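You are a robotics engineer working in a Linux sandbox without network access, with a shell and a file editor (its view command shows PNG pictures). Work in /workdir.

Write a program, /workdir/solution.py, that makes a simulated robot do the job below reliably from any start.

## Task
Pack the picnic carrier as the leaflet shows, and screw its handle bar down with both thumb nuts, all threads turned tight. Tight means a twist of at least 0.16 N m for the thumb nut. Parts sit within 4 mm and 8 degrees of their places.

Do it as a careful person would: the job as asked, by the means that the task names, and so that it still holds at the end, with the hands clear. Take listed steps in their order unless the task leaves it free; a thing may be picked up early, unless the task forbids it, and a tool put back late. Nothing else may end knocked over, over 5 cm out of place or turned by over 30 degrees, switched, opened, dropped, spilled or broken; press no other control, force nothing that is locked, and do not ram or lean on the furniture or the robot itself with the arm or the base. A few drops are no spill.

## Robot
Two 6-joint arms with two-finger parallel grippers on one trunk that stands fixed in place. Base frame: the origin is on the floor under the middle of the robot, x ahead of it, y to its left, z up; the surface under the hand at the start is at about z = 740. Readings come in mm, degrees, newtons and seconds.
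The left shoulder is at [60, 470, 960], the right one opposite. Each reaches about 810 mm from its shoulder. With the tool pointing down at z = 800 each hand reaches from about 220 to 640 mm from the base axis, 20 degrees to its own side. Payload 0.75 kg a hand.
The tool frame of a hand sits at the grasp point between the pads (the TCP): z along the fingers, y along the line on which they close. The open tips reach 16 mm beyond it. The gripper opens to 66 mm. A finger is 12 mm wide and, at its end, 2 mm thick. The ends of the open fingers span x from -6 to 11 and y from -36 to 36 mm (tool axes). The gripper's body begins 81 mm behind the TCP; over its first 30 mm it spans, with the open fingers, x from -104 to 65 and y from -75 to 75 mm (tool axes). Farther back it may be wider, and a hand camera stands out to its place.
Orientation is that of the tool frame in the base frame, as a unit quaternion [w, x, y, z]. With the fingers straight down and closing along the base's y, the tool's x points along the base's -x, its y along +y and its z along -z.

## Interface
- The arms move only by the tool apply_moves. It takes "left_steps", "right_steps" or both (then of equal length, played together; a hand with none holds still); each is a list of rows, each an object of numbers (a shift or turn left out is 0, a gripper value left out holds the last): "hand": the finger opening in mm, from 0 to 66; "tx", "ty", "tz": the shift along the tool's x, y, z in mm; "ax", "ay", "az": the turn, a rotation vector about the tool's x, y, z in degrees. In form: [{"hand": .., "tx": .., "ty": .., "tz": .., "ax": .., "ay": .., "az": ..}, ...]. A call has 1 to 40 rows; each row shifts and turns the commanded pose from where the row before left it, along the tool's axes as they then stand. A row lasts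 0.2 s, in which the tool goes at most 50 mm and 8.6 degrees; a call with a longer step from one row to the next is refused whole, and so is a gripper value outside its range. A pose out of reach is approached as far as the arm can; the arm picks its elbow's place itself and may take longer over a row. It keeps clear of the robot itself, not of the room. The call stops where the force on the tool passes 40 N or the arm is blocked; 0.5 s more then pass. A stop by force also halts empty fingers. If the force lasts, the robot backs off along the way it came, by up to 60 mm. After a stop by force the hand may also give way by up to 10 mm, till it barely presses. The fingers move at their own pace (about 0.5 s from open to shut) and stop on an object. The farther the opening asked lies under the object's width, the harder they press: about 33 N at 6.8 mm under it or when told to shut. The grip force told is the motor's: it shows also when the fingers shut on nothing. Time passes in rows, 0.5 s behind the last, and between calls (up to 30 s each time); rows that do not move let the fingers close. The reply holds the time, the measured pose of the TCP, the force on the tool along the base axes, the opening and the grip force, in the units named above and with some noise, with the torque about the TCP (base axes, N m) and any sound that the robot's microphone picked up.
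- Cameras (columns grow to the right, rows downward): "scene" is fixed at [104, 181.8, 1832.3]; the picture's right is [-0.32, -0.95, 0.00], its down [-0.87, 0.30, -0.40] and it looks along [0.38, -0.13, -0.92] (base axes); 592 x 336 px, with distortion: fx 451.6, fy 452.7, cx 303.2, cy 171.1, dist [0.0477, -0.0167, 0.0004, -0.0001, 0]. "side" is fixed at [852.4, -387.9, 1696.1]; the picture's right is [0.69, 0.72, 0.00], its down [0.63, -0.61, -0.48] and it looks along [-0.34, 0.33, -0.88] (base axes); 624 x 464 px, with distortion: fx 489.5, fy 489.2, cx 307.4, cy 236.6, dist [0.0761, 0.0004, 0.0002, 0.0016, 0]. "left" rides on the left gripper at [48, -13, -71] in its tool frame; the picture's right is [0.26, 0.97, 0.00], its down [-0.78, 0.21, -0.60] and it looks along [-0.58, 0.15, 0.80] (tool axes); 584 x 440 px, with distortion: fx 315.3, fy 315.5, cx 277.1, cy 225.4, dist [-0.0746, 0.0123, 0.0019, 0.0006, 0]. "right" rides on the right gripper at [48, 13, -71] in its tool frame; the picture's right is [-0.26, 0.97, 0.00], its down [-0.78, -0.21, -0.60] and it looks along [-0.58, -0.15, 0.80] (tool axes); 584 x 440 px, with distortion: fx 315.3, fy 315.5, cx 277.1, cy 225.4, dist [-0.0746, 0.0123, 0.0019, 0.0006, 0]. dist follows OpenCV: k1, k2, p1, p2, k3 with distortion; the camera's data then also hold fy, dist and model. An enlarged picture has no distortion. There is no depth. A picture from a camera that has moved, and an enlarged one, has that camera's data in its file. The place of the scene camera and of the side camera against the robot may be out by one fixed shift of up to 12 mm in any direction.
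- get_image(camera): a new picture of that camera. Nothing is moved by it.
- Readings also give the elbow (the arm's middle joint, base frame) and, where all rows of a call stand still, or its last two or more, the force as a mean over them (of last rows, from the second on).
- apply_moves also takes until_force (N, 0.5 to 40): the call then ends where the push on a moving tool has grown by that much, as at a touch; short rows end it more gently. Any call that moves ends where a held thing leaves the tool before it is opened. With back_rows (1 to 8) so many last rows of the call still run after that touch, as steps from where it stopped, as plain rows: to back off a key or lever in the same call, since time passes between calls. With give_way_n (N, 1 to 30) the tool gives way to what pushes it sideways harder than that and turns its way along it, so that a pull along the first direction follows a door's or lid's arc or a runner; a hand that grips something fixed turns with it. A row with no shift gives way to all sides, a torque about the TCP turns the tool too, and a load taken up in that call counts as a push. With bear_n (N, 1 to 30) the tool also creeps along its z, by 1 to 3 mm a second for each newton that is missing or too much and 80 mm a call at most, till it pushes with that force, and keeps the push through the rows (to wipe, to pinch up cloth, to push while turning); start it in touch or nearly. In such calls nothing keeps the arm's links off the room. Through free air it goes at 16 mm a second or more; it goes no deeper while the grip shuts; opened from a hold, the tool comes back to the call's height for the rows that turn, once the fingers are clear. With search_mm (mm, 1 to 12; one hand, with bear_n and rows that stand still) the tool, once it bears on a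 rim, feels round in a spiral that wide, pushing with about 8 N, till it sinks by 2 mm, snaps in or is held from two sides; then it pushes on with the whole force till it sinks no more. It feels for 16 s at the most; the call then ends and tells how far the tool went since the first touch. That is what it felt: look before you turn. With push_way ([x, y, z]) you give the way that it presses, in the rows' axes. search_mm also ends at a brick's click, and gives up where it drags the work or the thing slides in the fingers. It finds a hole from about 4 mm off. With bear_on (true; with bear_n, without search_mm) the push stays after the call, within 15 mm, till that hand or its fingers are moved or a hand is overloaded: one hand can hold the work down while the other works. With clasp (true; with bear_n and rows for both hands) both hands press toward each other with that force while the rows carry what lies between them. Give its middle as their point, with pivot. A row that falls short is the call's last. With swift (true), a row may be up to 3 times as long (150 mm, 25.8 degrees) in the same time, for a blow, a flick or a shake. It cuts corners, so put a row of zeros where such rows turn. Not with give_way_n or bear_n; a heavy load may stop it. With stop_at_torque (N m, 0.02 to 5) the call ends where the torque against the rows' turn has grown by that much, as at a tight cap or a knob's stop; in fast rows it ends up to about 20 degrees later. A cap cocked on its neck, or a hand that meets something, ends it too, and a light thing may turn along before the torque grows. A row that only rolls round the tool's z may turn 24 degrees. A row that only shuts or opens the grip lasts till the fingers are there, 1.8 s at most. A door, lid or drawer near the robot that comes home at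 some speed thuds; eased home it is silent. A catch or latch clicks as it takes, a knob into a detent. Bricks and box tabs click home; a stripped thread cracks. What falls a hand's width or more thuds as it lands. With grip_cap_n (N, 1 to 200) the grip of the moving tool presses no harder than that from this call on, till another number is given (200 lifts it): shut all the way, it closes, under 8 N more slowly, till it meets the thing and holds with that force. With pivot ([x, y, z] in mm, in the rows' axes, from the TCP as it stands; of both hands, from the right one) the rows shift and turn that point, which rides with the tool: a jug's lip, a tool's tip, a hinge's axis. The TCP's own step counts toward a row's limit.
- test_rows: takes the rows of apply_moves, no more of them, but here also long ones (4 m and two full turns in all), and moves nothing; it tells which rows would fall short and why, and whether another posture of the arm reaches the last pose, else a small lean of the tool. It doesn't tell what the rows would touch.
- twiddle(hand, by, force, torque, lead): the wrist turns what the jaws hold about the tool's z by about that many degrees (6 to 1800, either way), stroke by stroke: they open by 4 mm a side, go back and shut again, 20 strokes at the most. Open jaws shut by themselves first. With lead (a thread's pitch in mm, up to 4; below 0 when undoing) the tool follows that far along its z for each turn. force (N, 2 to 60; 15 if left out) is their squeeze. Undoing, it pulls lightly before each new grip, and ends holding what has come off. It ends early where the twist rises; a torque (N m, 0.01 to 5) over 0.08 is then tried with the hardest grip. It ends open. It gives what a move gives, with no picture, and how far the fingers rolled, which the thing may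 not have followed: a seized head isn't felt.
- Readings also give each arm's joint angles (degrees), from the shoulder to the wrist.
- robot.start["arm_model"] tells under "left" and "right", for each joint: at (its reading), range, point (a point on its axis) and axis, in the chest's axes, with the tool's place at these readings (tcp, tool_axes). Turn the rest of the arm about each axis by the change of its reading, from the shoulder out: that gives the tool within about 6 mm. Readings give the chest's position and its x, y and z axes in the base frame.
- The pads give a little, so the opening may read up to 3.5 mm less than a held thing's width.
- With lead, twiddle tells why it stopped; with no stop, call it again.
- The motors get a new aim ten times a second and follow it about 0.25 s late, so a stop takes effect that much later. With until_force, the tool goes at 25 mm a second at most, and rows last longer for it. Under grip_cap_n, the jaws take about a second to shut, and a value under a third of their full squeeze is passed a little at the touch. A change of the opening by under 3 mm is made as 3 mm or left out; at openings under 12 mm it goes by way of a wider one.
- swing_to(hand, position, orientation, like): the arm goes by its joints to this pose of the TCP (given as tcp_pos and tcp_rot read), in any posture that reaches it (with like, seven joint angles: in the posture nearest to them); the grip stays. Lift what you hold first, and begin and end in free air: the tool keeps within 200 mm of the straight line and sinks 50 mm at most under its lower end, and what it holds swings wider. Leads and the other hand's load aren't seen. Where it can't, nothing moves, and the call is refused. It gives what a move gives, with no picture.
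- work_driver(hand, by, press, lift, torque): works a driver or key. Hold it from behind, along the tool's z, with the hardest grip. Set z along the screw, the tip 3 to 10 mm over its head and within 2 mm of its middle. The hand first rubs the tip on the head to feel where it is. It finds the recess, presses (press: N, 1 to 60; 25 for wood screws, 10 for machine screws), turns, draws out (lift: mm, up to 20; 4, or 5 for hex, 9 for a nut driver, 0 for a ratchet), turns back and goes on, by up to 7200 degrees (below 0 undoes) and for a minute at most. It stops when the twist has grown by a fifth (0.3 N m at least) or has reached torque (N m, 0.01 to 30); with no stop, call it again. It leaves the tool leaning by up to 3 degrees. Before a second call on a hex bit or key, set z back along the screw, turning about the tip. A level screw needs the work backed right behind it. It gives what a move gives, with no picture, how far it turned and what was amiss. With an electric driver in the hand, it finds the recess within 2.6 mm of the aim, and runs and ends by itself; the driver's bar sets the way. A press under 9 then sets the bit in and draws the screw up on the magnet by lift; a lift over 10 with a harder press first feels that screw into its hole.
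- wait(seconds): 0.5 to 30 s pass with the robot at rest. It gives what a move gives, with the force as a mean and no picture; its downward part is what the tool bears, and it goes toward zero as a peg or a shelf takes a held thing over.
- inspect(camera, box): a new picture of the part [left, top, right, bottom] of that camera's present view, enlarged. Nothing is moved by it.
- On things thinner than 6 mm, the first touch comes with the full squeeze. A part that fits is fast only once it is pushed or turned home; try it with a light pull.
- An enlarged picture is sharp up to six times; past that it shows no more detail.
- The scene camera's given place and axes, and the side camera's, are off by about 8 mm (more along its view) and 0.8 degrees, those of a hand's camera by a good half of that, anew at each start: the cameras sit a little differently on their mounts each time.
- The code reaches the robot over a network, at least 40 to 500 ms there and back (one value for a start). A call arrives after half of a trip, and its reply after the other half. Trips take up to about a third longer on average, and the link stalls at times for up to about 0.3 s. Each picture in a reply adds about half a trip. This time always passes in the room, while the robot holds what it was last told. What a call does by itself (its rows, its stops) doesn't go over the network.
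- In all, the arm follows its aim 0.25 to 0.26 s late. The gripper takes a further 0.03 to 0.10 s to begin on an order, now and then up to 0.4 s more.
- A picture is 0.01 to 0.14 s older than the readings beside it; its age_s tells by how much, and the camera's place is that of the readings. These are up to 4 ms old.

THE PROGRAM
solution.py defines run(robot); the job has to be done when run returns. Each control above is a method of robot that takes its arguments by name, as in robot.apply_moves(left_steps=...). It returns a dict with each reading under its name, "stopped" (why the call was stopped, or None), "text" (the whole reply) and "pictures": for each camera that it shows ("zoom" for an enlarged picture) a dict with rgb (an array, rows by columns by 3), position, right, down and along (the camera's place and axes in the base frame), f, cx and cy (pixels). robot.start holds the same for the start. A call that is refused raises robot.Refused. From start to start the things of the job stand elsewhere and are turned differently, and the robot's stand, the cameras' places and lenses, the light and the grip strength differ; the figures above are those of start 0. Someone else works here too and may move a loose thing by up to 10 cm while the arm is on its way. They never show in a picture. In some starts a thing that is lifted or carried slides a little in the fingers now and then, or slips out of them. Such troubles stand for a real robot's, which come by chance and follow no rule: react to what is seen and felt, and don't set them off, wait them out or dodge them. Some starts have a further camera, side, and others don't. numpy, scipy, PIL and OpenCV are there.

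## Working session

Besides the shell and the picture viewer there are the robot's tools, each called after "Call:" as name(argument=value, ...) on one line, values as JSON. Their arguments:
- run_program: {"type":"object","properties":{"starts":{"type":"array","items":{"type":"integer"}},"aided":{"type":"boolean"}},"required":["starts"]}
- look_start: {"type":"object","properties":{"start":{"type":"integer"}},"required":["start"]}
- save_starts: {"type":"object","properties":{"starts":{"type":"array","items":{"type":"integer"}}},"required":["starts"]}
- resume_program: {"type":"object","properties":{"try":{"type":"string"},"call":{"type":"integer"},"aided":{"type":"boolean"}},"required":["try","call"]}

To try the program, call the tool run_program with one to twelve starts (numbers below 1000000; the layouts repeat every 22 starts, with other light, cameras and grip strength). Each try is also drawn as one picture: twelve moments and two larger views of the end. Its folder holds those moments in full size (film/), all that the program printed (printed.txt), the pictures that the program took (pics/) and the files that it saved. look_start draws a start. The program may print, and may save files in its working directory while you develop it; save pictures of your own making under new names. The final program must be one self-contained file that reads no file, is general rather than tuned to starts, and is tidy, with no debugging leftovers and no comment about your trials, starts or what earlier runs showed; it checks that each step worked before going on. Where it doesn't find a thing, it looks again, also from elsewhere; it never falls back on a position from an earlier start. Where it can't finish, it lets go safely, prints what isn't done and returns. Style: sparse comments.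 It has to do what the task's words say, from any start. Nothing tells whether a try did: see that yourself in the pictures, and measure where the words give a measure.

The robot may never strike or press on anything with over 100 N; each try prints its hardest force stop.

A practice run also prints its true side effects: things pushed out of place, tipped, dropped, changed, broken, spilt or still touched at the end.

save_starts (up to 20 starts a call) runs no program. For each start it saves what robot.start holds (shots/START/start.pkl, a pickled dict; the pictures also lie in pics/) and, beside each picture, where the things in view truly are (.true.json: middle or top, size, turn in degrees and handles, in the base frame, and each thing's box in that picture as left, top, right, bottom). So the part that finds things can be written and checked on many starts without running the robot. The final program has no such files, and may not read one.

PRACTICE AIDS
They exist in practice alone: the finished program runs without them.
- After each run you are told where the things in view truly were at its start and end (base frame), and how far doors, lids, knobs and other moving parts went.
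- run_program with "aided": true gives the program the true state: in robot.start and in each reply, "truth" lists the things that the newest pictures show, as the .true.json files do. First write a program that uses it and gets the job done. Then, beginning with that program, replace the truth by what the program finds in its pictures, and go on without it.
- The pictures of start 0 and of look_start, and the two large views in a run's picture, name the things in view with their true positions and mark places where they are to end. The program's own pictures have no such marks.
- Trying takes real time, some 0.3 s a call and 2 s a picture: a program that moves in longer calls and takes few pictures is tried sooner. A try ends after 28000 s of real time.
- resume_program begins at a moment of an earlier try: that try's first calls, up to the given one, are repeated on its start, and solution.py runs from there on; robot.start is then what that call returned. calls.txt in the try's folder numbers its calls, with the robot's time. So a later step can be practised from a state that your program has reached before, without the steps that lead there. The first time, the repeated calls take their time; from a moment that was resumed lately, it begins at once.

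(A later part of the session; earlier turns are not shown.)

```bash
cd /workdir; cat src/f_plan.py
```

```text
HAND = [box(-31, 25, -75, 75, -104, -65), box(25, 67, -25, 25, -92, -66), box(-105, -25, -27, 27, -140, -84),
        box(-30, 30, -30, 30, -230, -104)]
FOREARM = box(-35, 35, -35, 35, 0, 330)
TRUNK = np.mgrid[130:191:20, -640:641:8, 842:843].reshape(3, -1).T


def bodies_of(arm):
    F, T = (arm.base @ link for link in arm.links(arm.q + arm.zero))
    return [(finger_shape(arm.gap), T, 1.0), (Shape(HAND), T, 2.0), (Shape([FOREARM]), F, 5.0)]


class Thing:
    """T is its pose on the table, held its pose in the hand, seat its pose in the carrier."""

    def __init__(self, name, T=None):
        self.name, self.kind, self.T = name, name.split()[-1], T
        self.shape, self.held, self.grip, self.seat, self.crown_of = SHAPES[self.kind], None, None, None, None
        self.hull, self.lost, self.not_at = Block(self.shape.corners), T is None, []
        self.marks = {colour: np.array(P, float) for colour, P in MARKS[name].items()}
        self.radius, self.height = norm(self.shape.corners[:, :2], axis=1).max(), self.shape.corners[:, 2].max()
        rim = self.shape.corners[ConvexHull(self.shape.corners[:, :2]).vertices] * [1, 1, 0]
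        self.footprint = np.vstack([np.linspace(a, b, int(norm(b - a) / 20) + 1, False) for a, b in zip(rim, np.roll(rim, 1, 0))])

    def holds(self, p, margin=8.0):
        return (self.hull.planes @ np.r_[put(inv(self.T), p), 1]).max() < margin

    @property
    def crown(self):
        """Points all over what shows from above."""
        if self.crown_of is None or np.abs(self.crown_of - self.T).max() > 0.01:
            corners, back = put(self.T, self.shape.corners), inv(self.T)
            low, high = corners.min(0), corners.max(0)
            step = 6 if (high - low).max() < 300 else 15
            sky = np.mgrid[low[0]:high[0]:step, low[1]:high[1]:step, high[2] + 1:high[2] + 2].reshape(3, -1).T
            drop = self.shape.hit(put(back, sky), np.tile(-back[:3, 2], (len(sky), 1)), 0)
            edges = put(self.T, self.shape.edges(put(back, self.T[:3, 3] + 1e4 * Z), step / 2)[0])
            points = np.vstack([edges, sky[drop < 1e4] - drop[drop < 1e4, None] * Z])
            points = points[np.argsort(-points[:, 2])]
            self.crown_points = points[np.unique(np.round(points[:, :2] / 3), axis=0, return_index=True)[1]]
            self.crown_of = self.T.copy()
        return self.crown_points


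def rise_over(blocks, T, points, margin):
    """How far the blocks at T have to rise to pass over the points."""
    rise, back = 0.0, inv(T)
    for block in blocks:
        corners = put(T, block.corners)
        low, high = corners.min(0) - margin, corners.max(0) + margin
        near = points[(points > low).all(1) & (points[:, 0] < high[0]) & (points[:, 1] < high[1])]
        if len(near):
            enter, leave = block.span(put(back, near), -back[None, :3, 2], margin)
            rise = max(rise, leave[enter < leave].max(initial=0))
    return rise


def rise_of_hand(T, gap, points, margin):
    return max(rise_over(finger_shape(round(gap)).solids, T, points, margin), rise_over(HAND, T, points, margin + 3))


def rise_of(arm, q, gap, points, margin, load=None):
    F, T = (arm.base @ link for link in arm.links(q + arm.zero))
    rise = max(rise_of_hand(T, gap, points, margin), rise_over([FOREARM], F, points, margin + 10))
    return rise if load is None else max(rise, rise_over([load.hull], T @ load.held, points, margin))


def tightness(T, gap, points):
    """The cost of the hand coming straight down to T among the points."""
    if min(put(T, block.corners)[:, 2].min() for block in HAND) < TABLE + 8:
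        return np.inf
    for margin, cost in ((1.5, np.inf), (3, 7), (4.5, 3), (7, 1.2), (10, 0.4)):
        if rise_of_hand(T, gap, points, margin):
            return cost
    return 0.0


def strain(arm, T):
    """How awkward the postures for the tool poses T are."""
    q = arm.joints(T)
    over = np.stack([(45 - q[..., 2]) / 12, np.abs(q[..., 3]) / 45, (np.abs(q[..., 5]) - 110) / 35, (q[..., 4] - 110) / 10,
                     (30 - q[..., 4]) / 10, (q[..., 2] - 140) / 10])
    return np.where(arm.reaches(q), np.square(np.maximum(over, 0)).sum(0), np.inf)


class Grip:
    """A way to hold a thing: G is the tool's pose in the thing's axes; the fingers close along the bearing."""

    def __init__(self, point, bearing, tilt, width, room=20, cost=0.0, pad=(3, 0, 10), cant=0.0):
        R = spin(2, bearing - 90.0) @ spin(0, cant) @ spin(1, 180.0 + tilt)
        self.G, self.pad, self.tilt, self.width = pose(point - R @ pad, R), np.array(pad, float), np.hypot(tilt, cant), width
        self.opening, self.cost = min(width + room, 66), cost + (self.tilt / 20) ** 2


@functools.lru_cache(None)
def grips_on(kind):
    """Rows of grips that differ only by the thing's symmetry."""
    tilts = (0, 10, -10, 20, -20, 30, -30, 42, -42, 54, -54)

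    def around(step, point, width, tilts=tilts, start=0, span=360, **options):
        return [[Grip(spin(2, float(a)) @ point, a + start, tilt, width, **options) for a in range(0, span, step)] for tilt in tilts]

    if kind == 'frame':
        rows = [[Grip((5.5, 0, 18 + abs(tilt) / 16), a, tilt, 5.3)] for a in (0, 180) for tilt in tilts]
        rows += [[Grip((x, 0, 152), a, tilt, 10.8, cost=6)] for x in (POST, -POST) for a in (0, 180) for tilt in tilts]
    elif kind == 'tier':
        rows = around(90, (52.55, 0, 30), 4.8) + around(90, (52.55, 0, 30), 4.8, start=180)
    elif kind == 'divider':
        rows = around(90, (0, 22, 22), 3.9, room=16) + around(90, (0, 22, 22), 3.9, start=180, room=16)
    elif kind == 'lid':
        rows = [row for start in (0, 30, 60) for row in around(90, (0, 0, 20), 23, start=start)]
    elif kind == 'bar':
        rows = around(180, (0, 0, 41), 10.8, start=90)
        rows += [row for cant in (15, -15, 30, -30) for row in around(180, (0, 0, 42.5), 10.8, tilts[:5], 90, cost=3, cant=cant)]
    elif kind == 'shaker':
        rows = around(15, (0, 0, 64), 28) + around(15, (0, 0, 76.5), 8.6, (-14,), room=12, cost=1, pad=(3, 0, 13))
    elif kind == 'nut':
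        rows = around(15, (0, 0, 9.5), 27, (0,), pad=(0.5, 0, 10)) + around(15, (0, 0, 10.5), 27, tilts[1:])
    else:
        rows = around(15, (0, 0, 103), 25) if kind == 'flask' else around(15, (0, 0, 14), 41)
    return np.array(rows)


def of_grips(kind, name):
    return np.array([[getattr(grip, name) for grip in row] for row in grips_on(kind)])


def strains(arms, kind, poses):
    """The costs of all grips on a thing at the poses, by pose, arm, row and grip."""
    G = of_grips(kind, 'G')
    return np.vstack([np.stack([strain(arm, some[:, None, None] @ G) for arm in arms], 1)
                      for some in np.array_split(poses, len(poses) // 200 + 1)])


def fitting_costs(arms, kind):
    """Things are fitted best with the hand upright, a nut only so, and a tier with the camera outside its wall."""
    tilt, aside = of_grips(kind, 'tilt'), np.linalg.inv(of_grips(kind, 'G'))[..., 1, 3]
    blind = np.array([(kind == 'tier') & (aside * arm.eye[1, 3] > 0) for arm in arms])
    return np.where(tilt > (0 if kind == 'nut' else 30), np.inf, (tilt / 14) ** 2) + 15 * blind


class Reach:
    """The costs of the grips on a thing at some poses. Obstacles are looked at only when a grip is about to be chosen."""

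    def __init__(self, arms, kind, poses, points, fitting=False):
        self.arms, self.kind, self.points, self.fitting = arms, kind, points, fitting
        self.poses = np.reshape(poses, (-1, 4, 4))
        self.costs = strains(arms, kind, self.poses) + (fitting_costs(arms, kind) if fitting else 0)
        self.cost, self.grips = self.costs.min(3), {}

    def resolve(self, n, a, row):
        """Find the best grip of a row. True if that was done before."""
        if (n, a, row) in self.grips:
            return True
        arm, costs, best = self.arms[a], self.costs[n, a, row], (np.inf, None)
        for k in np.argsort(costs):
            grip = grips_on(self.kind)[row, k]
            if costs[k] >= best[0]:
                break
            T = self.poses[n] @ grip.G
            cost = costs[k] + tightness(T, grip.width + RELEASE if self.fitting else grip.opening, self.points)
            if cost < best[0] and not rise_over([FOREARM], arm.base @ arm.links(arm.joints(T))[0], self.points, 15):
                best = cost, grip
        self.cost[n, a, row], self.grips[n, a, row] = best
        return False

    def taking_costs(self):
        """By arm and row, at the first pose."""
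        for a, row in np.ndindex(self.cost.shape[1:]):
            self.resolve(0, a, row)
        return self.cost[0] + of_grips(self.kind, 'cost')[:, 0]


Transfer = collections.namedtuple('Transfer', 'cost stops arm take leave T')


def relay(source, target, between=None, stop_cost=0.0, stops=(0,)):
    """The first of the cheapest transfers from source to target that put the thing down so often at the poses between."""
    taking = of_grips(source.kind, 'cost')[:, 0]
    while True:
        onward, from_stop = [target.cost.min(0)], []
        for _ in range(max(stops)):
            from_stop.append(between.cost + taking + onward[-1] + stop_cost[:, None, None])
            onward.append((between.cost + from_stop[-1].min((1, 2), keepdims=True)).min(0))
        totals = np.array([source.cost[0] + taking + onward[count] for count in stops])
        k, a, row = np.unravel_index(totals.argmin(), totals.shape)
        if totals.min() == np.inf:
            return Transfer(np.inf, *[None] * 5)
        chain = [(source, 0, a, row)]
        for costs in from_stop[:stops[k]][::-1]:
            n = (between.cost[:, a, row] + costs.min((1, 2))).argmin()
            chain.append((between, n, a, row))
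            a, row = np.unravel_index(costs[n].argmin(), costs[n].shape)
            chain.append((between, n, a, row))
        chain.append((target, target.cost[:, a, row].argmin(), a, row))
        if all([reach.resolve(*at) for reach, *at in chain]):
            (_, *start), (reach, *end) = chain[:2]
            return Transfer(totals.min(), stops[k], source.arms[start[1]], source.grips[tuple(start)], reach.grips[tuple(end)],
                            reach.poses[end[0]])


def free_spots(thing, points, keep_off):
    """Poses on the table where the thing could stand, and the cost of putting it down there."""
    spots = np.array([level(p, yaw) for p in grid((NEAR_EDGE + 15, -480), (640, 520), 30)
                      for yaw in range(0, thing.shape.period or 1, 30)])
    rims = spots[:, None, :2, 3] + thing.footprint[:, :2] @ np.swapaxes(spots[:, :2, :2], 1, 2)
    room, away = (cKDTree(P[:, :2]).query(rims)[0].min(1) for P in (points, keep_off))
    good = (room > 18) & (away > elbow_room(thing) + 12) & (rims[..., 0].min(1) > NEAR_EDGE)
    return spots[good], REGRIP + 3 * np.maximum(1 - room[good] / 60, 0)


def elbow_room(thing):
    """How far from the carrier a loose thing has to stand."""
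    return 50 if thing.height > 60 else 15


def slide_path(A, B, count):
    yaw = wrap(yaw_of(B) - yaw_of(A))
    return np.array([level(A[:3, 3] + s * (B - A)[:3, 3], yaw_of(A) + s * yaw) for s in np.linspace(0, 1, count)])


def in_the_way(paths, thing):
    """Whether the frame, moved along the paths, would touch the thing or end too near it."""
    P = (put(thing.T, thing.footprint)[:, :2] - paths[..., None, :2, 3]) @ paths[..., :2, :2]
    gaps = norm(np.maximum(np.abs(P) - [127, 68], 0), axis=-1).min(-1)
    return (gaps.min(-1) < np.clip(gaps[..., 0] - 1, 1, 12)) | (gaps[..., -1] < elbow_room(thing))


@functools.lru_cache(None)
def carrier_before(name):
    """Points over the carrier, in the frame's axes, as it is when this part's turn comes."""
    done = itertools.takewhile(lambda step: step[0] != name, STEPS)
    return np.vstack([Thing('frame', pose()).crown] + [Thing(part, pose(seat)).crown for part, seats in done for seat in seats])


def choose_station(arms, frame, things):
    """Where the frame stands best for the whole job, counting the work of getting it there."""
    places = [level(p, yaw) for p in grid((335, -120), (490, 170), 20) for yaw in range(0, 360, 15)]
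    places = np.array([frame.T] + [T for T in places if put(T, frame.footprint)[:, 0].min() > NEAR_EDGE])
    paths = np.array([slide_path(frame.T, T, 13) for T in places])
    moves = offset(places, frame.T)
    total = norm(moves[:, :2], axis=1) / 80 + np.abs(moves[:, 5]) / 50 + 4 * (np.arange(len(places)) > 0)
    for name, seats in STEPS:
        parts, costs = [thing for thing in things if thing.name == name], {}
        kind, carrier = parts[0].kind, carrier_before(name) + Z * TABLE
        takes = [Reach(arms, kind, part.T, np.vstack([TRUNK] + [t.crown for t in things if t is not part])).taking_costs()
                 for part in parts]
        regrips = REGRIP * (1 + (1 - np.eye(2)) * (1.6 if kind == 'nut' else 0.6))
        for seat in seats:
            T, extra = pose(seat + Z * FITS[kind].early), fitting_costs(arms, kind)
            for row, k in np.argwhere(extra[0] < np.inf):
                grip = grips_on(kind)[row, k]
                extra[:, row, k] += tightness(shifted(T, Z * TABLE) @ grip.G, grip.width + RELEASE, carrier)
            leave = (strains(arms, kind, places @ T) + extra).min(3)
            for part, take in zip(parts, takes):
                twice = (take.min(1).clip(0, 30)[:, None] + regrips + leave.min(2)[:, None]).min((1, 2))
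                costs[part, seat] = np.where(in_the_way(paths, part), twice + 1, np.minimum((take + leave).min((1, 2)), twice))
        total += np.min([sum(costs[pair] for pair in zip(order, seats)) for order in itertools.permutations(parts)], 0)
    choose_station.total = total #D
    if total.min() == np.inf:
        raise Trouble('there is no place where the hands could reach all of the carrier')
    return places[total.argmin()]


def within_reach(arm, T):
    """Joint positions for the tool poses, leaning the hand outwards where it would fall short."""
    q, axis = arm.joints(T), unit(np.cross(T[:, :3, 3] - arm.shoulder, Z))
    for lean in np.arange(1, 50, 1.0):
        short = (q[:, 2] < arm.LOW[2]) | (q[:, 4] > arm.HIGH[4])
        if not short.any():
            break
        leaning = T[short]
        leaning[:, :3, :3] = turn(lean * axis[short]) @ leaning[:, :3, :3]
        q[short] = arm.joints(leaning)
    return q


def route(arm, goal, points, gap, margin=18.0):
    """Joint positions that lead up, over all the points and down to the joint position goal."""
    start, ends = arm.q, [arm.T, arm.tool(goal)]
    count = int(np.abs(goal - start).max() / 4 + norm((ends[1] - ends[0])[:2, 3]) / 20) + 2
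    across = arm.tool(np.linspace(start, goal, count))
    across[:, 2, 3] = np.linspace(ends[0][2, 3], ends[1][2, 3], count)
    slope = 25 * np.abs(np.subtract.outer(np.arange(count), np.arange(count))).clip(1) - 25
    for _ in range(4):
        rises = np.array([rise_of(arm, q, gap, points, margin, arm.load) for q in within_reach(arm, across)])
        if rises.max() < 2:
            break
        across[:, 2, 3] = (across[:, 2, 3] + rises - slope).max(1)
    legs = [np.linspace(a, b, int(abs(a[2, 3] - b[2, 3]) / 10) + 2) for a, b in ((ends[0], across[0]), (across[-1], ends[1]))]
    return within_reach(arm, np.concatenate([legs[0], across, legs[1]]))


def timed(arm, path, speed):
    """The path cut into rows, with gentle ends."""
    T = arm.tool(path)
    length = np.maximum(norm(np.diff(T[:, :3, 3], axis=0), axis=1), (np.abs(np.diff(path, axis=0)) * [6, 6, 6, 6, 6, 4]).max(1))
    along = np.r_[0, np.cumsum(length + 1e-6)]
    pace = np.ones(max(int(np.ceil(along[-1] / (0.2 * speed))), 1))
    pace = np.convolve(pace, [1, 2, 1])
    stops = np.cumsum(pace) / pace.sum() * along[-1]
    return np.array([np.interp(stops, along, joint) for joint in path.T]).T
```

```bash
cd /workdir; cat src/c_vision.py src/c_wfinder.py
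```

```text
class View:
    """A picture, its lens, its camera's pose T and the bodies (shape, pose, margin) known to stand in it."""

    def __init__(self, picture, T=None, bodies=()):
        u, _, v = np.linalg.svd(np.c_[picture['right'], picture['down'], picture['along']])
        self.told = pose(picture['position'], u @ v)
        self.T, self.bodies = self.told if T is None else T, list(bodies)
        self.rgb = picture['rgb'].astype(np.float32)
        self.size = np.array(self.rgb.shape[1::-1])
        self.f = np.array([picture['f'], picture.get('fy', picture['f'])])
        self.middle, self.lens = np.array([picture['cx'], picture['cy']]), picture.get('dist', np.zeros(5))

    def pixels(self, P):
        Q = put(inv(self.T), P)
        x, y = (Q[..., k] / np.maximum(Q[..., 2], 1.0) for k in (0, 1))
        k1, k2, p1, p2 = self.lens[:4]
        r = np.minimum(x * x + y * y, 2.5)
        k = 1 + k1 * r + k2 * r * r
        bent = np.stack([x * k + 2 * p1 * x * y + p2 * (r + 2 * x * x), y * k + p1 * (r + 2 * y * y) + 2 * p2 * x * y], -1)
        return self.middle + self.f * bent

    def inside(self, uv, border=3):
        return ((uv > border) & (uv < self.size - 1 - border)).all(-1)

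    def box_round(self, P):
        """A part of the picture, in its own proportions, that holds the points."""
        uv = self.pixels(P)
        size = self.size * np.clip((np.ptp(uv, axis=0) / self.size).max(), 1 / 6, 1)
        corner = np.clip((uv.min(0) + uv.max(0) - size) / 2, 0, self.size - size)
        return np.r_[corner, corner + size]

    def colours(self, uv):
        uv = np.float32(uv)
        return cv2.remap(self.rgb, uv[..., 0], uv[..., 1], cv2.INTER_LINEAR, borderMode=cv2.BORDER_REPLICATE)

    def unhidden(self, P, bodies):
        eye, clear = self.T[:3, 3], np.ones(len(P), bool)
        D, far = unit(eye - P), norm(eye - P, axis=1)
        for shape, T, margin in bodies:
            if clear.any():
                clear[clear] = shape.hit(put(inv(T), (P + 0.3 * D)[clear]), D[clear] @ T[:3, :3], margin) > far[clear]
        return clear

    def outline(self, shape, T, spacing=4.0):
        """Points and directions, in the shape's axes, of the edges that would show."""
        eye = put(inv(T), self.T[:3, 3])
        P, D, rim = shape.edges(eye, max(0.8, spacing * norm(eye) / self.f[0]))
        keep = self.inside(self.pixels(put(T, P)))
        keep[keep] = self.unhidden(put(T, P[keep]), [(shape, T, -0.15)] + self.bodies)
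        return P[keep], D[keep], rim[keep]

    def across(self, T, P, D):
        uv = self.pixels(put(T, P))
        along = unit(self.pixels(put(T, P + 0.05 * D)) - uv)
        return uv, np.c_[-along[:, 1], along[:, 0]]

    def slopes(self, uv, n, reach):
        """The colour's rate of change on lines across the edges, every half pixel."""
        s, along = np.arange(-reach, reach + 0.01, 0.5), np.c_[n[:, 1], -n[:, 0]]
        line = sum(self.colours((uv + k * along)[:, None] + s[:, None] * n[:, None]) for k in (-1.5, 0, 1.5)) / 3
        return s, 2 * norm(gaussian_filter1d(line, 1.4, axis=1, order=1), axis=2)

    def nearest_edges(self, uv, n, reach):
        s, g = self.slopes(uv, n, reach + 2)
        mid = g[:, 1:-1]
        merit = np.where((mid > g[:, 2:]) & (mid >= g[:, :-2]), mid / (mid + 10), 0) * np.exp(-1.28 * (s[1:-1] / reach) ** 2)
        i, k = np.arange(len(g)), merit.argmax(1)
        a, b, c = g[i, k], g[i, k + 1], g[i, k + 2]
        return s[k + 1] + 0.25 * (a - c) / np.minimum(a - 2 * b + c, -1e-6), np.where(merit[i, k] > 0, b * b / (b * b + 64), 0)

    def rates(self, T, P, uv, n):
        """How the edges move across themselves as T is nudged."""
        W = put(T, P)
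        moves = list(np.eye(3)) + [np.cross(axis, W - T[:3, 3]) * np.pi / 180 for axis in np.eye(3)]
        return np.array([((self.pixels(W + 1e-3 * d) - uv) * n).sum(1) * 1e3 for d in moves]).T


def photograph(robot, camera, box=None):
    if box is None:
        return View(robot.get_image(camera=camera)['pictures'][camera])
    return View(robot.inspect(camera=camera, box=[int(b) for b in box])['pictures']['zoom'])


WIDE = (16, 12, 8, 6, 4, 3, 2, 2, 2)


class Fit:
    """A pose found by laying a shape's edges on those of one or more pictures."""

    def __init__(self, sights, T, doubt, prior=None, reaches=(8, 6, 4, 3, 2, 2)):
        prior = T if prior is None else prior
        trust = np.diag(1 / np.square(doubt)) if np.ndim(doubt) == 1 else np.linalg.inv(doubt)
        self.T, self.score, self.count, self.information, self.spread = T, 0.0, 0, np.zeros((6, 6)), np.full(6, 99.0)
        for k, reach in enumerate(reaches):
            if k % 3 == 0:
                edges = [(view, *view.outline(shape, T)[:2]) for view, shape in sights]
                edges = [e for e in edges if len(e[1])]
            if sum(len(e[1]) for e in edges) < 10:
                return
            found = []
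            for view, P, D in edges:
                uv, n = view.across(T, P, D)
                found.append(np.c_[view.rates(T, P, uv, n), np.transpose(view.nearest_edges(uv, n, reach))])
            found = np.vstack(found)
            J, miss, strength, x = found[:, :6], found[:, 6], found[:, 7], np.zeros(6)
            for _ in range(4):
                w = 0.2 * strength / (1 + ((miss - J @ x) / (reach / 4)) ** 2) ** 2
                self.information = J.T @ (J * w[:, None])
                x = np.linalg.solve(self.information + trust, J.T @ (w * miss) - trust @ offset(T, prior))
            T = nudged(T, x)
        self.T, self.count = T, len(miss)
        self.score = float(np.mean(strength * np.exp(-((miss - J @ x) ** 2))))
        self.spread = np.sqrt(np.diag(np.linalg.inv(self.information + trust)))


def slide(view, shape, T, radius, axes, count=1):
    """The best shifts of T within the radius (mm) in the plane of two axes."""
    P, D, _ = view.outline(shape, T, 6)
    if len(P) < 10:
        return []
    uv, n = view.across(T, P, D)
    rate = view.rates(T, P, uv, n)[:, :3] @ np.transpose(axes)
    step = max(1.5 / np.percentile(norm(rate, axis=1), 90), radius / 40)
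    s = np.arange(-(radius // step), radius // step + 1) * step
    grid = np.stack(np.meshgrid(s, s), -1)
    moved = rate @ grid.reshape(-1, 2).T
    where, g = view.slopes(uv, n, np.ceil(np.abs(moved).max()) + 1)
    g = gaussian_filter1d(g / (g + 10), 2, axis=1)
    merit = np.take_along_axis(g, np.round(2 * (moved - where[0])).astype(int), 1).mean(0).reshape(grid.shape[:2])
    merit *= 1 - 0.1 * (norm(grid, axis=2) / radius) ** 2
    peaks = np.argwhere(merit == maximum_filter(merit, 5))
    peaks = sorted(peaks, key=lambda p: -merit[p[0], p[1]])[:count]
    return [(merit[i, j], shifted(T, grid[i, j] @ axes)) for i, j in peaks]


def locate(view, shape, T, radius, doubt, yaws=(0,), axes=(X, Y), tries=2):
    """The best fit near T."""
    starts = [s for yaw in yaws for s in slide(view, shape, nudged(T, np.r_[0, 0, 0, Z * yaw]), radius, np.array(axes), tries)]
    starts = [s[1] for s in sorted(starts, key=lambda s: -s[0])[:tries]] or [T]
    return max((Fit([(view, shape)], start, doubt) for start in starts), key=lambda fit: fit.score)


def mosaic(wide, views):
    """Enlarged parts of a wide view as one view, exposed alike."""
    whole, f = copy.copy(views[0]), views[0].f[0]
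    whole.middle = np.max([view.middle * f / view.f for view in views], 0)
    whole.size = (whole.middle + np.max([(view.size - view.middle) * f / view.f for view in views], 0)).astype(int) - 1
    whole.rgb = np.zeros((*whole.size[::-1], 3), np.float32)
    for view in views:
        k, uv = f / view.f[0], np.mgrid[0.1:0.9:20j, 0.1:0.9:20j].T * view.size
        rays = put(wide.T, 1e3 * np.dstack([(uv - view.middle) / view.f, np.ones((20, 20))]))
        gain = np.float32(np.median((wide.colours(wide.pixels(rays)) + 1) / (view.colours(uv) + 1), (0, 1)))
        cv2.warpAffine(view.rgb * gain, np.c_[k * np.eye(2), whole.middle - k * view.middle], tuple(whole.size), whole.rgb,
                       borderMode=cv2.BORDER_TRANSPARENT)
    return whole


def grid(low, high, step):
    """Points on the table."""
    return np.mgrid[low[0]:high[0]:step, low[1]:high[1]:step, TABLE:TABLE + 1].reshape(3, -1).T


def tones(rgb):
    L = np.log(rgb + 8)
    return np.stack([L.mean(-1), L[..., 0] - L[..., 1], L[..., 2] - L[..., 1]], -1)


def sample(image, uv, outside):
    u, v = np.moveaxis(np.round(uv).astype(int), -1, 0)
    inside = (u >= 0) & (u < image.shape[1]) & (v >= 0) & (v < image.shape[0])
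    return np.where(inside, image[v * inside, u * inside], outside)


class Finder:
    """Looks for things in a view by their colours and edges."""

    def __init__(self, view):
        self.view, self.maps = view, {}
        P = grid(*DESK, 10)
        P = P[view.inside(view.pixels(P))]
        u, v = view.pixels(P[view.unhidden(P, view.bodies)]).astype(int).T
        seen = tones(view.rgb[v, u])
        self.wood = np.median(np.vstack([WOOD] * 5 + [seen[(np.abs(seen - WOOD) < [0.7, 0.15, 0.2]).all(1)]]), 0)

    def likeness(self, colour, rgb):
        seen = tones(rgb) - np.float32(self.wood)
        return np.max([weight * np.exp(-0.25 * (((seen - middle) / spread) ** 2).sum(-1))
                       for weight, (middle, spread) in zip((1, 0.7), np.float32(COLOURS[colour]))], 0)

    def paint(self, thing, T):
        """How well the colours agree with the thing standing at T."""
        agree = []
        for colour, P in thing.marks.items():
            P = put(T, P)
            P = P[self.view.inside(self.view.pixels(P))]
            P = P[self.view.unhidden(P, self.view.bodies)]
            if len(P):
                agree.append(self.likeness(colour, self.view.colours(self.view.pixels(P)[None])[0]).mean())
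        return np.mean(agree) if agree else 0.0

    def map(self, key, slack):
        """Where a colour, or an edge across one of six directions, shows within slack pixels."""
        if (key, slack) not in self.maps:
            rgb = cv2.GaussianBlur(self.view.rgb, None, 0.9)
            if key in COLOURS:
                merit = self.likeness(key, rgb)
            else:
                gy, gx = np.gradient(rgb, axis=(0, 1))
                c, s = np.float32([np.cos(key * np.pi / 6), np.sin(key * np.pi / 6)])
                merit = np.maximum(norm(c * gx + s * gy, axis=2) - norm(c * gy - s * gx, axis=2), 0)
                merit /= merit + 6
            self.maps[key, slack] = cv2.GaussianBlur(cv2.dilate(merit, np.ones((2 * slack + 1,) * 2)), None, 0.3 + slack / 2)
        return self.maps[key, slack]

    def candidates(self, thing, low, high, yaws):
        view, radius = self.view, thing.radius
        step = np.clip(radius / 12, 2.5, 9)
        spots = grid(low, high, step)
        spots = spots[view.inside(view.pixels(spots), -0.1 * view.size[0])]
        if not len(spots):
            return []
        slack = int(round(0.6 * step * view.f[0] / np.median(norm(spots - view.T[:3, 3], axis=1))))
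        found = []
        for yaw in yaws:
            R = spin(2, float(yaw))
            paint = np.mean([sample(self.map(colour, slack), view.pixels(spots[:, None] + P @ R.T), 0.4).mean(1)
                             for colour, P in thing.marks.items()], 0)
            found.append(np.c_[spots, np.full(len(spots), yaw), paint][paint > 0.45])
        found = np.vstack(found)
        found = found[found[:, 4] > 0.7 * found[:, 4].max(initial=0)]
        cells = np.unique(np.c_[found[:, :2] // 90, found[:, 3]], axis=0, return_inverse=True)[1].ravel()
        for cell in range(cells.max(initial=-1) + 1):
            rows = found[cells == cell]
            T = level(rows[:, :3].mean(0), rows[0, 3])
            P, D, _ = thing.shape.edges(put(inv(T), view.T[:3, 3]), max(radius / 8, 4))
            keep = view.unhidden(put(T, P), [(thing.shape, T, -0.15)])
            n = view.across(T, P[keep], D[keep])[1]
            ways = np.round(np.arctan2(n[:, 1], n[:, 0]) * 6 / np.pi).astype(int) % 6
            uv = view.pixels(rows[:, None, :3] + P[keep] @ T[:3, :3].T)
            found[cells == cell, 4] *= sum(sample(self.map(k, slack), uv[:, ways == k], 0.3).sum(1) for k in range(6)) / max(len(n), 1)
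        best = []
        while len(found) and len(best) < 6:
            row = found[found[:, 4].argmax()]
            best.append(level(row[:3], row[3]))
            found = found[(norm(found[:, :2] - row[:2], axis=1) > radius / 2) | (np.abs(wrap(found[:, 3] - row[3])) > 30)]
        return best

    def rate(self, thing, fit, expected=False):
        """Give the fit its merit. Where the thing is expected, its edges count even in poor light."""
        bare = copy.copy(self.view)
        bare.bodies, bare.size = [], bare.size * 10
        shown = fit.count / max(len(bare.outline(thing.shape, fit.T)[0]), 1)
        fit.merit = fit.score * max(self.paint(thing, fit.T), 0.5 * expected) * min(shown / 0.6, 1)
        return fit

    def find(self, thing, low, high, doubt, yaws=None, allowed=lambda T: True):
        """The best fit of the thing standing upright on the table, or None."""
        if yaws is None:
            yaws = np.arange(0, thing.shape.period or 1, 6 if thing.shape.period == 90 else 4)
        fits = [self.rate(thing, Fit([(self.view, thing.shape)], T, doubt, None, WIDE))
                for T in self.candidates(thing, low, high, yaws)]
        return max((fit for fit in fits if fit.merit > 0.2 and allowed(fit.T)), key=lambda fit: fit.merit, default=None)
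```

```bash
cd /workdir; cat src/a_geom.py src/e_calib.py; cat dev/main.py; cat dev/off.py
```

```text
"""Pack the picnic carrier and screw its handle bar down."""
import collections
import copy
import functools
import itertools

import cv2
import numpy as np
from scipy.linalg import block_diag
from scipy.ndimage import gaussian_filter1d, maximum_filter
from scipy.spatial import ConvexHull, cKDTree
from scipy.spatial.transform import Rotation

X, Y, Z = np.eye(3)
norm = np.linalg.norm


def turn(v):
    return Rotation.from_rotvec(np.radians(v)).as_matrix()


def turn_of(R):
    return np.degrees(Rotation.from_matrix(R).as_rotvec())


def pose(p=(0, 0, 0), R=None):
    T = np.eye(4)
    T[:3, 3] = p
    if R is not None:
        T[:3, :3] = R
    return T


def level(p, yaw=0.0):
    return pose(p, turn(Z * yaw))


def inv(T):
    return pose(-T[:3, :3].T @ T[:3, 3], T[:3, :3].T)


def put(T, P):
    return np.asarray(P, float) @ T[:3, :3].T + T[:3, 3]


def shifted(T, d):
    return pose(T[:3, 3] + d, T[:3, :3])


def nudged(T, x):
    """T shifted by x[:3] and turned about its own origin by x[3:], in the parent's axes."""
    return pose(T[:3, 3] + x[:3], turn(x[3:]) @ T[:3, :3])


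def offset(A, B):
    """The nudge that takes B to A."""
    return np.concatenate([A[..., :3, 3] - B[:3, 3], turn_of(A[..., :3, :3] @ B[:3, :3].T)], -1)


def yaw_of(T):
    return np.degrees(np.arctan2(T[1, 0] - T[0, 1], T[0, 0] + T[1, 1]))


def tilt_of(T):
    return np.degrees(np.arccos(np.clip(T[2, 2], -1, 1)))


def wrap(a, period=360.0):
    return (a + period / 2) % period - period / 2


def unit(v):
    return v / (norm(v, axis=-1, keepdims=True) + 1e-12)


class Block:
    """A convex solid."""

    def __init__(self, corners):
        self.corners = np.array(corners, float)
        hull = ConvexHull(self.corners)
        eq = hull.equations
        self.planes = eq[np.unique(eq.round(4), axis=0, return_index=True)[1]]
        self.sides = []
        for f, others in enumerate(hull.neighbors):
            for g in others:
                if g > f and eq[f, :3] @ eq[g, :3] < 0.9999:
                    i, j = sorted(set(hull.simplices[f]) & set(hull.simplices[g]))
                    self.sides.append((i, j, eq[f, :3], eq[g, :3]))
        self.sides.sort(key=lambda side: side[:2])

    def edges(self, eye, step):
        for i, j, m, n in self.sides:
            a, b = self.corners[i], self.corners[j]
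            facing = (m @ (eye - a) > 0, n @ (eye - a) > 0)
            if any(facing):
                count = max(1, int(norm(b - a) / step))
                s = (np.arange(count)[:, None] + 0.5) / count
                yield a + s * (b - a), np.tile(unit(b - a), (count, 1)), not all(facing)

    def span(self, P, D, margin):
        """Where the rays (P, D) enter and leave this solid grown by margin."""
        height = P @ self.planes[:, :3].T + self.planes[:, 3] - margin
        rate = D @ self.planes[:, :3].T
        t = -height / np.where(np.abs(rate) < 1e-9, 1e-9, rate)
        return np.where(rate <= -1e-9, t, 0).max(1).clip(0), np.where(rate > -1e-9, t, np.inf).min(1)

    def hit(self, P, D, margin):
        enter, leave = self.span(P, D, margin)
        return np.where(enter < leave, enter, np.inf)


def box(x0, x1, y0, y1, z0, z1):
    return Block(list(itertools.product((x0, x1), (y0, y1), (z0, z1))))


class Lathe:
    """A surface of revolution: a profile of (radius, height), run with the solid to its left."""

    def __init__(self, profile, at=None):
        self.profile = np.array(profile, float)
        self.at = np.eye(4) if at is None else at
        self.back = inv(self.at)
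        run = unit(np.diff(self.profile, axis=0))
        self.normals = np.c_[run[:, 1], -run[:, 0]]
        self.corners = put(self.at, [(r * np.cos(a), r * np.sin(a), z) for r, z in self.profile
                                     for a in np.arange(16) * np.pi / 8])

    def edges(self, eye, step):
        e, R = put(self.back, eye), self.at[:3, :3]
        reach, bearing = np.hypot(e[0], e[1]), np.arctan2(e[1], e[0])
        for k, (r, z) in enumerate(self.profile):
            pair = self.normals[[k - 1, k % len(self.normals)]]
            if r < 0.1 or k == len(self.normals):
                continue
            count = max(10, int(2 * np.pi * r / step))
            a = bearing + (np.arange(count) + 0.5) * 2 * np.pi / count
            facing = pair[:, :1] * (reach * np.cos(a - bearing) - r) + pair[:, 1:] * (e[2] - z) > 0
            P = np.c_[r * np.cos(a), r * np.sin(a), np.full(count, z)]
            T = np.c_[-np.sin(a), np.cos(a), np.zeros(count)]
            rim = facing[0] != facing[1]
            yield put(self.at, P[rim]), T[rim] @ R.T, True
            if pair[0] @ pair[1] < 0.85:
                yield put(self.at, P[facing.all(0)]), T[facing.all(0)] @ R.T, False
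        for (r0, z0), (r1, z1), (nr, nz) in zip(self.profile, self.profile[1:], self.normals):
            c = (nr * r0 - nz * (e[2] - z0)) / (nr * reach + 1e-12)
            if nr < 0.05 or abs(c) >= 1:
                continue
            count = max(1, int(np.hypot(r1 - r0, z1 - z0) / step))
            s = (np.arange(count)[:, None] + 0.5) / count
            for a in (bearing + np.arccos(c), bearing - np.arccos(c)):
                p = put(self.at, [r0 * np.cos(a), r0 * np.sin(a), z0])
                q = put(self.at, [r1 * np.cos(a), r1 * np.sin(a), z1])
                yield p + s * (q - p), np.tile(unit(q - p), (count, 1)), True

    def hit(self, P, D, margin):
        P, D = put(self.back, P), D @ self.at[:3, :3]
        nr, nz = self.normals.T
        (r0, z0), (r1, z1) = ((e + margin * self.normals).T for e in (self.profile[:-1], self.profile[1:]))
        z1 = np.where(np.abs(z1 - z0) < 1e-3, z0 - 1e-3 * nz, z1)
        slope = (r1 - r0) / (z1 - z0)
        u, v = r0 + slope * (P[:, 2:] - z0), slope * D[:, 2:]
        a = (D[:, :2] ** 2).sum(1, keepdims=True) - v * v
        b = (P[:, :2] * D[:, :2]).sum(1, keepdims=True) - u * v
        c = (P[:, :2] ** 2).sum(1, keepdims=True) - u * u
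        root = np.sqrt(np.maximum(b * b - a * c, 0))
        best = np.full(len(P), np.inf)
        for t in ((-b + root) / (a + 1e-12), (-b - root) / (a + 1e-12)):
            z = P[:, 2:] + t * D[:, 2:]
            good = (root > 0) & (t > 0) & ((z - z0) * (z - z1) <= 0)
            best = np.minimum(best, np.where(good, t, np.inf).min(1))
        return best


MOUNT_DOUBT = np.array([4, 4, 4, 0.45, 0.45, 0.45])
ARM_DOUBT = np.array([1.5, 1.5, 1.5, 3, 3, 3, 2, 2, 1, 0.3, 0.3, 0.1])


def looking(arm, eyes, target, spot=(0, -0.3, 1)):
    """Tool poses whose camera stands at one of the eyes and has the target at spot, a direction in the picture's axes."""
    rolls = spin(2, np.arange(0, 360, 20.0)) @ spin(1, 180.0)
    eyes, R = np.repeat(eyes, len(rolls), 0), np.tile(rolls, (len(eyes), 1, 1))
    have, want = R @ unit(arm.eye[:3, :3] @ spot), unit(target - eyes)
    T = np.tile(np.eye(4), (len(R), 1, 1))
    T[:, :3, :3] = turn(unit(np.cross(have, want)) * np.degrees(np.arccos((have * want).sum(1, keepdims=True).clip(-1, 1)))) @ R
    T[:, :3, 3] = eyes - T[:, :3, :3] @ arm.eye[:3, 3]
    return T


def vantages(arm, target):
    """Joint positions, high over everything, from which the hand's camera has the target in view."""
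    eyes = np.array([(x, target[1] + y, z) for x in range(250, 560, 75) for y in range(-300, 301, 75) for z in (1070, 1130)])
    T = looking(arm, eyes[norm(eyes - target, axis=1) < 430], target)
    q = arm.joints(T)
    return q[arm.reaches(q) & (q[:, 2] > 30) & (np.abs(q[:, 3]) < 45) & (np.abs(q[:, 5]) < 145) & (T[:, 2, 2] < -0.8)
             & (T[:, 2, 3] > 985) & (T[:, 0, 3] < 560)]


def telling_views(arm, F, count):
    """The vantages over the frame at F that tell most about the arm's errors."""
    postures, gains = vantages(arm, put(F, 30 * Z)), []
    for q in postures:
        T, steps = arm.fk(q), 1e-3 * np.eye(6)
        M = inv(T) @ F
        mounts = np.array([T @ nudged(np.eye(4), step) @ M for step in steps])
        J = np.c_[1e3 * offset(arm.fk(q + steps) @ M, F).T, 1e3 * offset(mounts, F).T, np.eye(6)[:, [0, 1, 5]]]
        gains.append(J.T @ np.diag(1 / np.square([0.6, 0.6, 0.8, 0.15, 0.15, 0.15])) @ J)
    known, chosen = np.diag(1 / np.r_[ARM_DOUBT[:6], [0.6] * 3, [0.4] * 3, 50, 50, 20] ** 2), []
    for _ in range(min(count, len(postures))):
        k = np.linalg.slogdet(known + np.array(gains))[1].argmax()
        known += gains[k]
        chosen.append(postures[k])
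    return sorted(chosen, key=lambda q: q[5])


def find_mount(arm, views):
    """Where the camera sits on the hand, from the fingers' outlines. Returns the fit."""
    sights = []
    for view in views:
        alone = copy.copy(view)
        alone.T, alone.bodies = arm.told_eye, []
        sights.append((alone, Tips(view.gap)))
    right, down, along = arm.told_eye[:3, :3].T
    starts = [start for view, shape in sights[:3] for depth in (-6, 0, 6)
              for start in slide(view, shape, pose(along * depth), 13, np.array([right, down]))]
    fits = [Fit(sights, start, MOUNT_DOUBT, np.eye(4), (16, 12, 8, 5, 3, 2, 2))
            for _, start in sorted(starts, key=lambda s: -s[0])[:3]]
    return max(fits, key=lambda fit: fit.score)


class Calibration:
    """Joint zeros and camera mounts that make all sightings of things on the table agree."""

    def __init__(self, arms):
        self.arms, self.sights, self.places = arms, [], {}
        self.mounts = {arm: (np.eye(4), np.diag(1 / MOUNT_DOUBT ** 2)) for arm in arms}
        self.x = np.zeros((len(arms), 18))

    def set_mount(self, arm, fit):
        floor = np.diag(np.square([0.2, 0.2, 0.2, 0.05, 0.05, 0.05]))
        self.mounts[arm] = fit.T, np.linalg.inv(np.linalg.inv(fit.information + np.diag(1 / MOUNT_DOUBT ** 2)) + floor)
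        self.apply()

    def add(self, arm, view, fit, key):
        floor = np.diag(np.square([0.5, 0.5, 0.5, 0.12, 0.12, 0.12]))
        weight = np.linalg.inv(np.linalg.inv(fit.information + 1e-3 * np.eye(6)) + floor)
        self.sights.append((arm, view.joints, inv(view.T) @ fit.T, weight, key))
        self.places.setdefault(key, level((*fit.T[:2, 3], TABLE), yaw_of(fit.T)))

    def errors(self, arm, x):
        """Joint zeros, the arm's foot and the camera's mount."""
        return (x[:6].copy(), nudged(pose(arm.shoulder), x[6:12]) @ pose(-arm.shoulder),
                inv(nudged(self.mounts[arm][0], x[12:])) @ arm.told_eye)

    def apply(self):
        for arm, x in zip(self.arms, self.x):
            arm.zero, arm.base, arm.eye = self.errors(arm, x)

    def solve(self):
        keys, n = list(self.places), self.x.size
        for _ in range(3):
            H, g = np.eye(n + 3 * len(keys)) * 1e-6, np.zeros(n + 3 * len(keys))
            for i, (arm, x) in enumerate(zip(self.arms, self.x)):
                own = slice(18 * i, 18 * i + 18)
                H[own, own] = block_diag(np.diag(1 / ARM_DOUBT ** 2), self.mounts[arm][1])
                g[own] = -H[own, own] @ x
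                zeros, bases, eyes = map(np.array, zip(*(self.errors(arm, x + d) for d in 1e-3 * np.eye(19, 18, -1))))
                for _, q, seen, weight, key in (s for s in self.sights if s[0] is arm):
                    miss = offset(bases @ arm.fk(q + zeros) @ eyes @ seen, self.places[key])
                    J = np.c_[(miss[1:] - miss[0]).T * 1e3, -np.eye(6)[:, [0, 1, 5]]]
                    weight = weight / (1 + miss[0] @ weight @ miss[0] / 25)
                    at = np.r_[np.arange(18) + 18 * i, np.arange(3) + n + 3 * keys.index(key)]
                    H[np.ix_(at, at)] += J.T @ weight @ J
                    g[at] -= J.T @ weight @ miss[0]
            step = np.linalg.solve(H, g)
            self.x += step[:n].reshape(self.x.shape)
            for key, (dx, dy, da) in zip(keys, step[n:].reshape(-1, 3)):
                self.places[key] = nudged(self.places[key], np.array([dx, dy, 0, 0, 0, da]))
        self.apply()


import pickle, time, traceback, base64, zlib
np.set_printoptions(precision=2, suppress=True, linewidth=200)
RESUMED = False
OUT = functools.lru_cache(None)(lambda: open('trace.txt', 'w'))
LOG, NSHOT, T0 = [], [0], time.time()
class Rec:
    def __init__(s, robot): s.r = robot; s.start = robot.start; s.Refused = robot.Refused; LOG.append(('start', {}, robot.start))
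    def __getattr__(s, name):
        def f(**k):
            r = getattr(s.r, name)(**k); LOG.append((name, k, r)); return r
        return f
def overlay(view, items, k=1):
    im = cv2.resize(view.rgb[..., ::-1].clip(0, 255).astype(np.uint8), None, fx=k, fy=k, interpolation=cv2.INTER_CUBIC)
    for n, (shape, T) in enumerate(items):
        for u in view.pixels(put(T, view.outline(shape, T)[0])):
            cv2.circle(im, tuple(((u + .5) * k * 16 - 8).astype(int)), 8, [(255, 255, 0), (255, 0, 255), (0, 255, 0)][n % 3], -1, cv2.LINE_AA, 4)
    return im
def trace(*a, show=None, view=None, items=(), quiet=False):
    n = len(LOG) - 1 + BASE_CALL
    print(n, *[f'{x:.2f}' if isinstance(x, (float, np.floating)) else x for x in a], file=OUT(), flush=True)
    if show: keep(n, show, view, items); NSHOT[0] += 1; cv2.imwrite(f'o{n:04d}_{NSHOT[0] % 10}{show}.jpg', overlay(view, items), [1, 88])
SHOTS, JOB = [], []
def name_of(shape):
    if isinstance(shape, Group): return [(name_of(s), T) for s, T in shape.members]
    return next((k for k, v in SHAPES.items() if v is shape), None) or ('hand' if shape.solids is HAND else 'forearm' if shape.solids[0] is FOREARM else float(2 * (shape.solids[0].corners[:, 1].min() + 0.1)))
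def keep(n, show, view, items):
    d = {k: v for k, v in view.__dict__.items() if k not in ('rgb', 'bodies')}
    d['jpg'] = cv2.imencode('.jpg', view.rgb.clip(0, 255).astype(np.uint8), [1, 96, cv2.IMWRITE_JPEG_SAMPLING_FACTOR, cv2.IMWRITE_JPEG_SAMPLING_FACTOR_444])[1]
    SHOTS.append(dict(n=n, show=show, view=d, bodies=[(name_of(s), T, m) for s, T, m in view.bodies], items=[(name_of(s), T) for s, T in items],
                      things=[(t.name, t.T, t.seat, t.held, t.lost) for t in JOB[0].things()]))
def state_of(job):
    return dict(arms=[{k: v for k, v in a.__dict__.items() if k not in ('robot', 'both', 'load')} for a in job.arms],
        things=[{k: v for k, v in t.__dict__.items() if k in ('T', 'seat', 'lost', 'not_at', 'tight')} for t in [job.frame, job.leaflet] + job.parts],
        cams={k: v.T for k, v in job.cameras.items()}, todo=job.todo, x=job.calibration.x, places=job.calibration.places,
        mounts=[job.calibration.mounts[a] for a in job.arms], sights=[(job.arms.index(s[0]), *s[1:]) for s in job.calibration.sights],
        pics={k: {**p, 'rgb': p['rgb'].shape} for k, p in job.robot.start['pictures'].items()}, call=len(LOG) - 1 + BASE_CALL,
        start={k: job.robot.start[k] for k in ('arm_model', 'chest position')})
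def checkpoint(job, tag):
    print('=====', len(LOG) - 1 + BASE_CALL, tag, f'real {time.time() - T0:.0f}', file=OUT(), flush=True)
    pickle.dump(state_of(job), open(f'cp{len(LOG) - 1 + BASE_CALL:04d}.pkl', 'wb'))
def restore(robot, st):
    last = dict(robot.start)
    robot.start = {**last, **st['start'], 'pictures': {k: {**p, 'rgb': np.zeros(p['rgb'], np.uint8)} for k, p in st['pics'].items()}}
    for a in st['arms']:
        s = a['side']
        for k, v in ((s + '_tcp_rot', [1, 0, 0, 0]), (s + '_tcp_pos', [0, 0, 0]), (s + '_finger_gap', 0), (s + '_wrist_torque', [0, 0, 0]), (s + '_joint angles', [])): robot.start.setdefault(k, v)
    job = Job(robot)
    for a, d in zip(job.arms, st['arms']): a.__dict__.update(d)
    for t, d in zip([job.frame, job.leaflet] + job.parts, st['things']): t.__dict__.update(d)
    for k, T in st['cams'].items(): job.cameras[k].T = T
    c = job.calibration; job.todo, c.x, c.places, c.mounts = st['todo'], st['x'], st['places'], dict(zip(job.arms, st['mounts']))
    c.sights = [(job.arms[s[0]], *s[1:]) for s in st['sights']]
    return job
BASE_CALL = 0
def run(robot):
    global RESUMED, BASE_CALL
    robot = Rec(robot)
    try:
        if 'STATE' in globals():
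            st = pickle.loads(zlib.decompress(base64.b64decode(STATE))); job = restore(robot, st); RESUMED = True; BASE_CALL = st['call']
        else: job = Job(robot)
        JOB.append(job); job.run(); print('FINISHED', f'real {time.time() - T0:.0f}')
    except Exception as e: traceback.print_exc(file=OUT()); OUT().flush(); print(repr(e))
    finally:
        for n, k, r in LOG:
            for p in r.get('pictures', {}).values(): p['rgb'] = p['rgb'].shape
        pickle.dump(LOG, open('log.pkl', 'wb')); pickle.dump(SHOTS, open('shots.pkl', 'wb'))
        print('END', job.todo)
import sys,glob,pickle,os,json
os.environ['OMP_NUM_THREADS']='1'
sys.path[:0]=['/workdir']
exec(compile(''.join(open(f).read() for f in sorted(glob.glob('/workdir/src/[a-y]_*.py')))+open('/workdir/dev/main.py').read(),'/workdir/solution.py','exec'))
from mont import mont
NAME={'carrier frame':'frame','cross divider':'divider','tier lid':'lid','sake flask':'flask','sake cup':'cup','spice shaker':'shaker','handle bar':'bar','thumb nut':'nut'}
def truth_pose(t): return level([*t['centre'][:2],TABLE],t['yaw'])
def shape_of(k):
    if isinstance(k,list): return Group([(shape_of(s),T) for s,T in k])
    if isinstance(k,float): return finger_shape(round(k,1))
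    return SHAPES[k] if k in SHAPES else Shape(HAND) if k=='hand' else Shape([FOREARM])
def shots_of(run):
    out=pickle.load(open(glob.glob(f'/workdir/runs/{run}*/shots.pkl')[0],'rb'))
    for s in out:
        v=View.__new__(View); v.__dict__.update(s['view']); v.bodies=[(shape_of(k),T,m) for k,T,m in s['bodies']]
        s['get']=lambda v=v:(lambda w:(setattr(w,'rgb',cv2.imdecode(w.jpg,1).astype(np.float32)),w)[1])(copy.copy(v))
    return out
def plots(cells,cols,xl,yl,size=(300,230),out='/tmp/m.png'):
    ims=[]
    for title,series in cells:
        im=np.full((size[1],size[0],3),255,np.uint8)
        f=lambda x,y:(int((x-xl[0])/(xl[1]-xl[0])*size[0]),int((yl[1]-y)/(yl[1]-yl[0])*size[1]))
        for g in np.arange(-4,4.1,.5): cv2.line(im,f(xl[0],g),f(xl[1],g),(0,0,0) if g==0 else (215,215,215)); cv2.line(im,f(g,yl[0]),f(g,yl[1]),(0,0,0) if g==0 else (215,215,215))
        for xs,ys,col in series:
            for x,y in zip(xs,ys): cv2.circle(im,f(x,y),1,col,-1)
        cv2.putText(im,title,(3,14),0,.45,(0,0,0)); cv2.rectangle(im,(0,0),(size[0]-1,size[1]-1),(0,0,0)); ims.append(im)
    cv2.imwrite(out,np.vstack([np.hstack(ims[i:i+cols]) for i in range(0,len(ims),cols)]))
```

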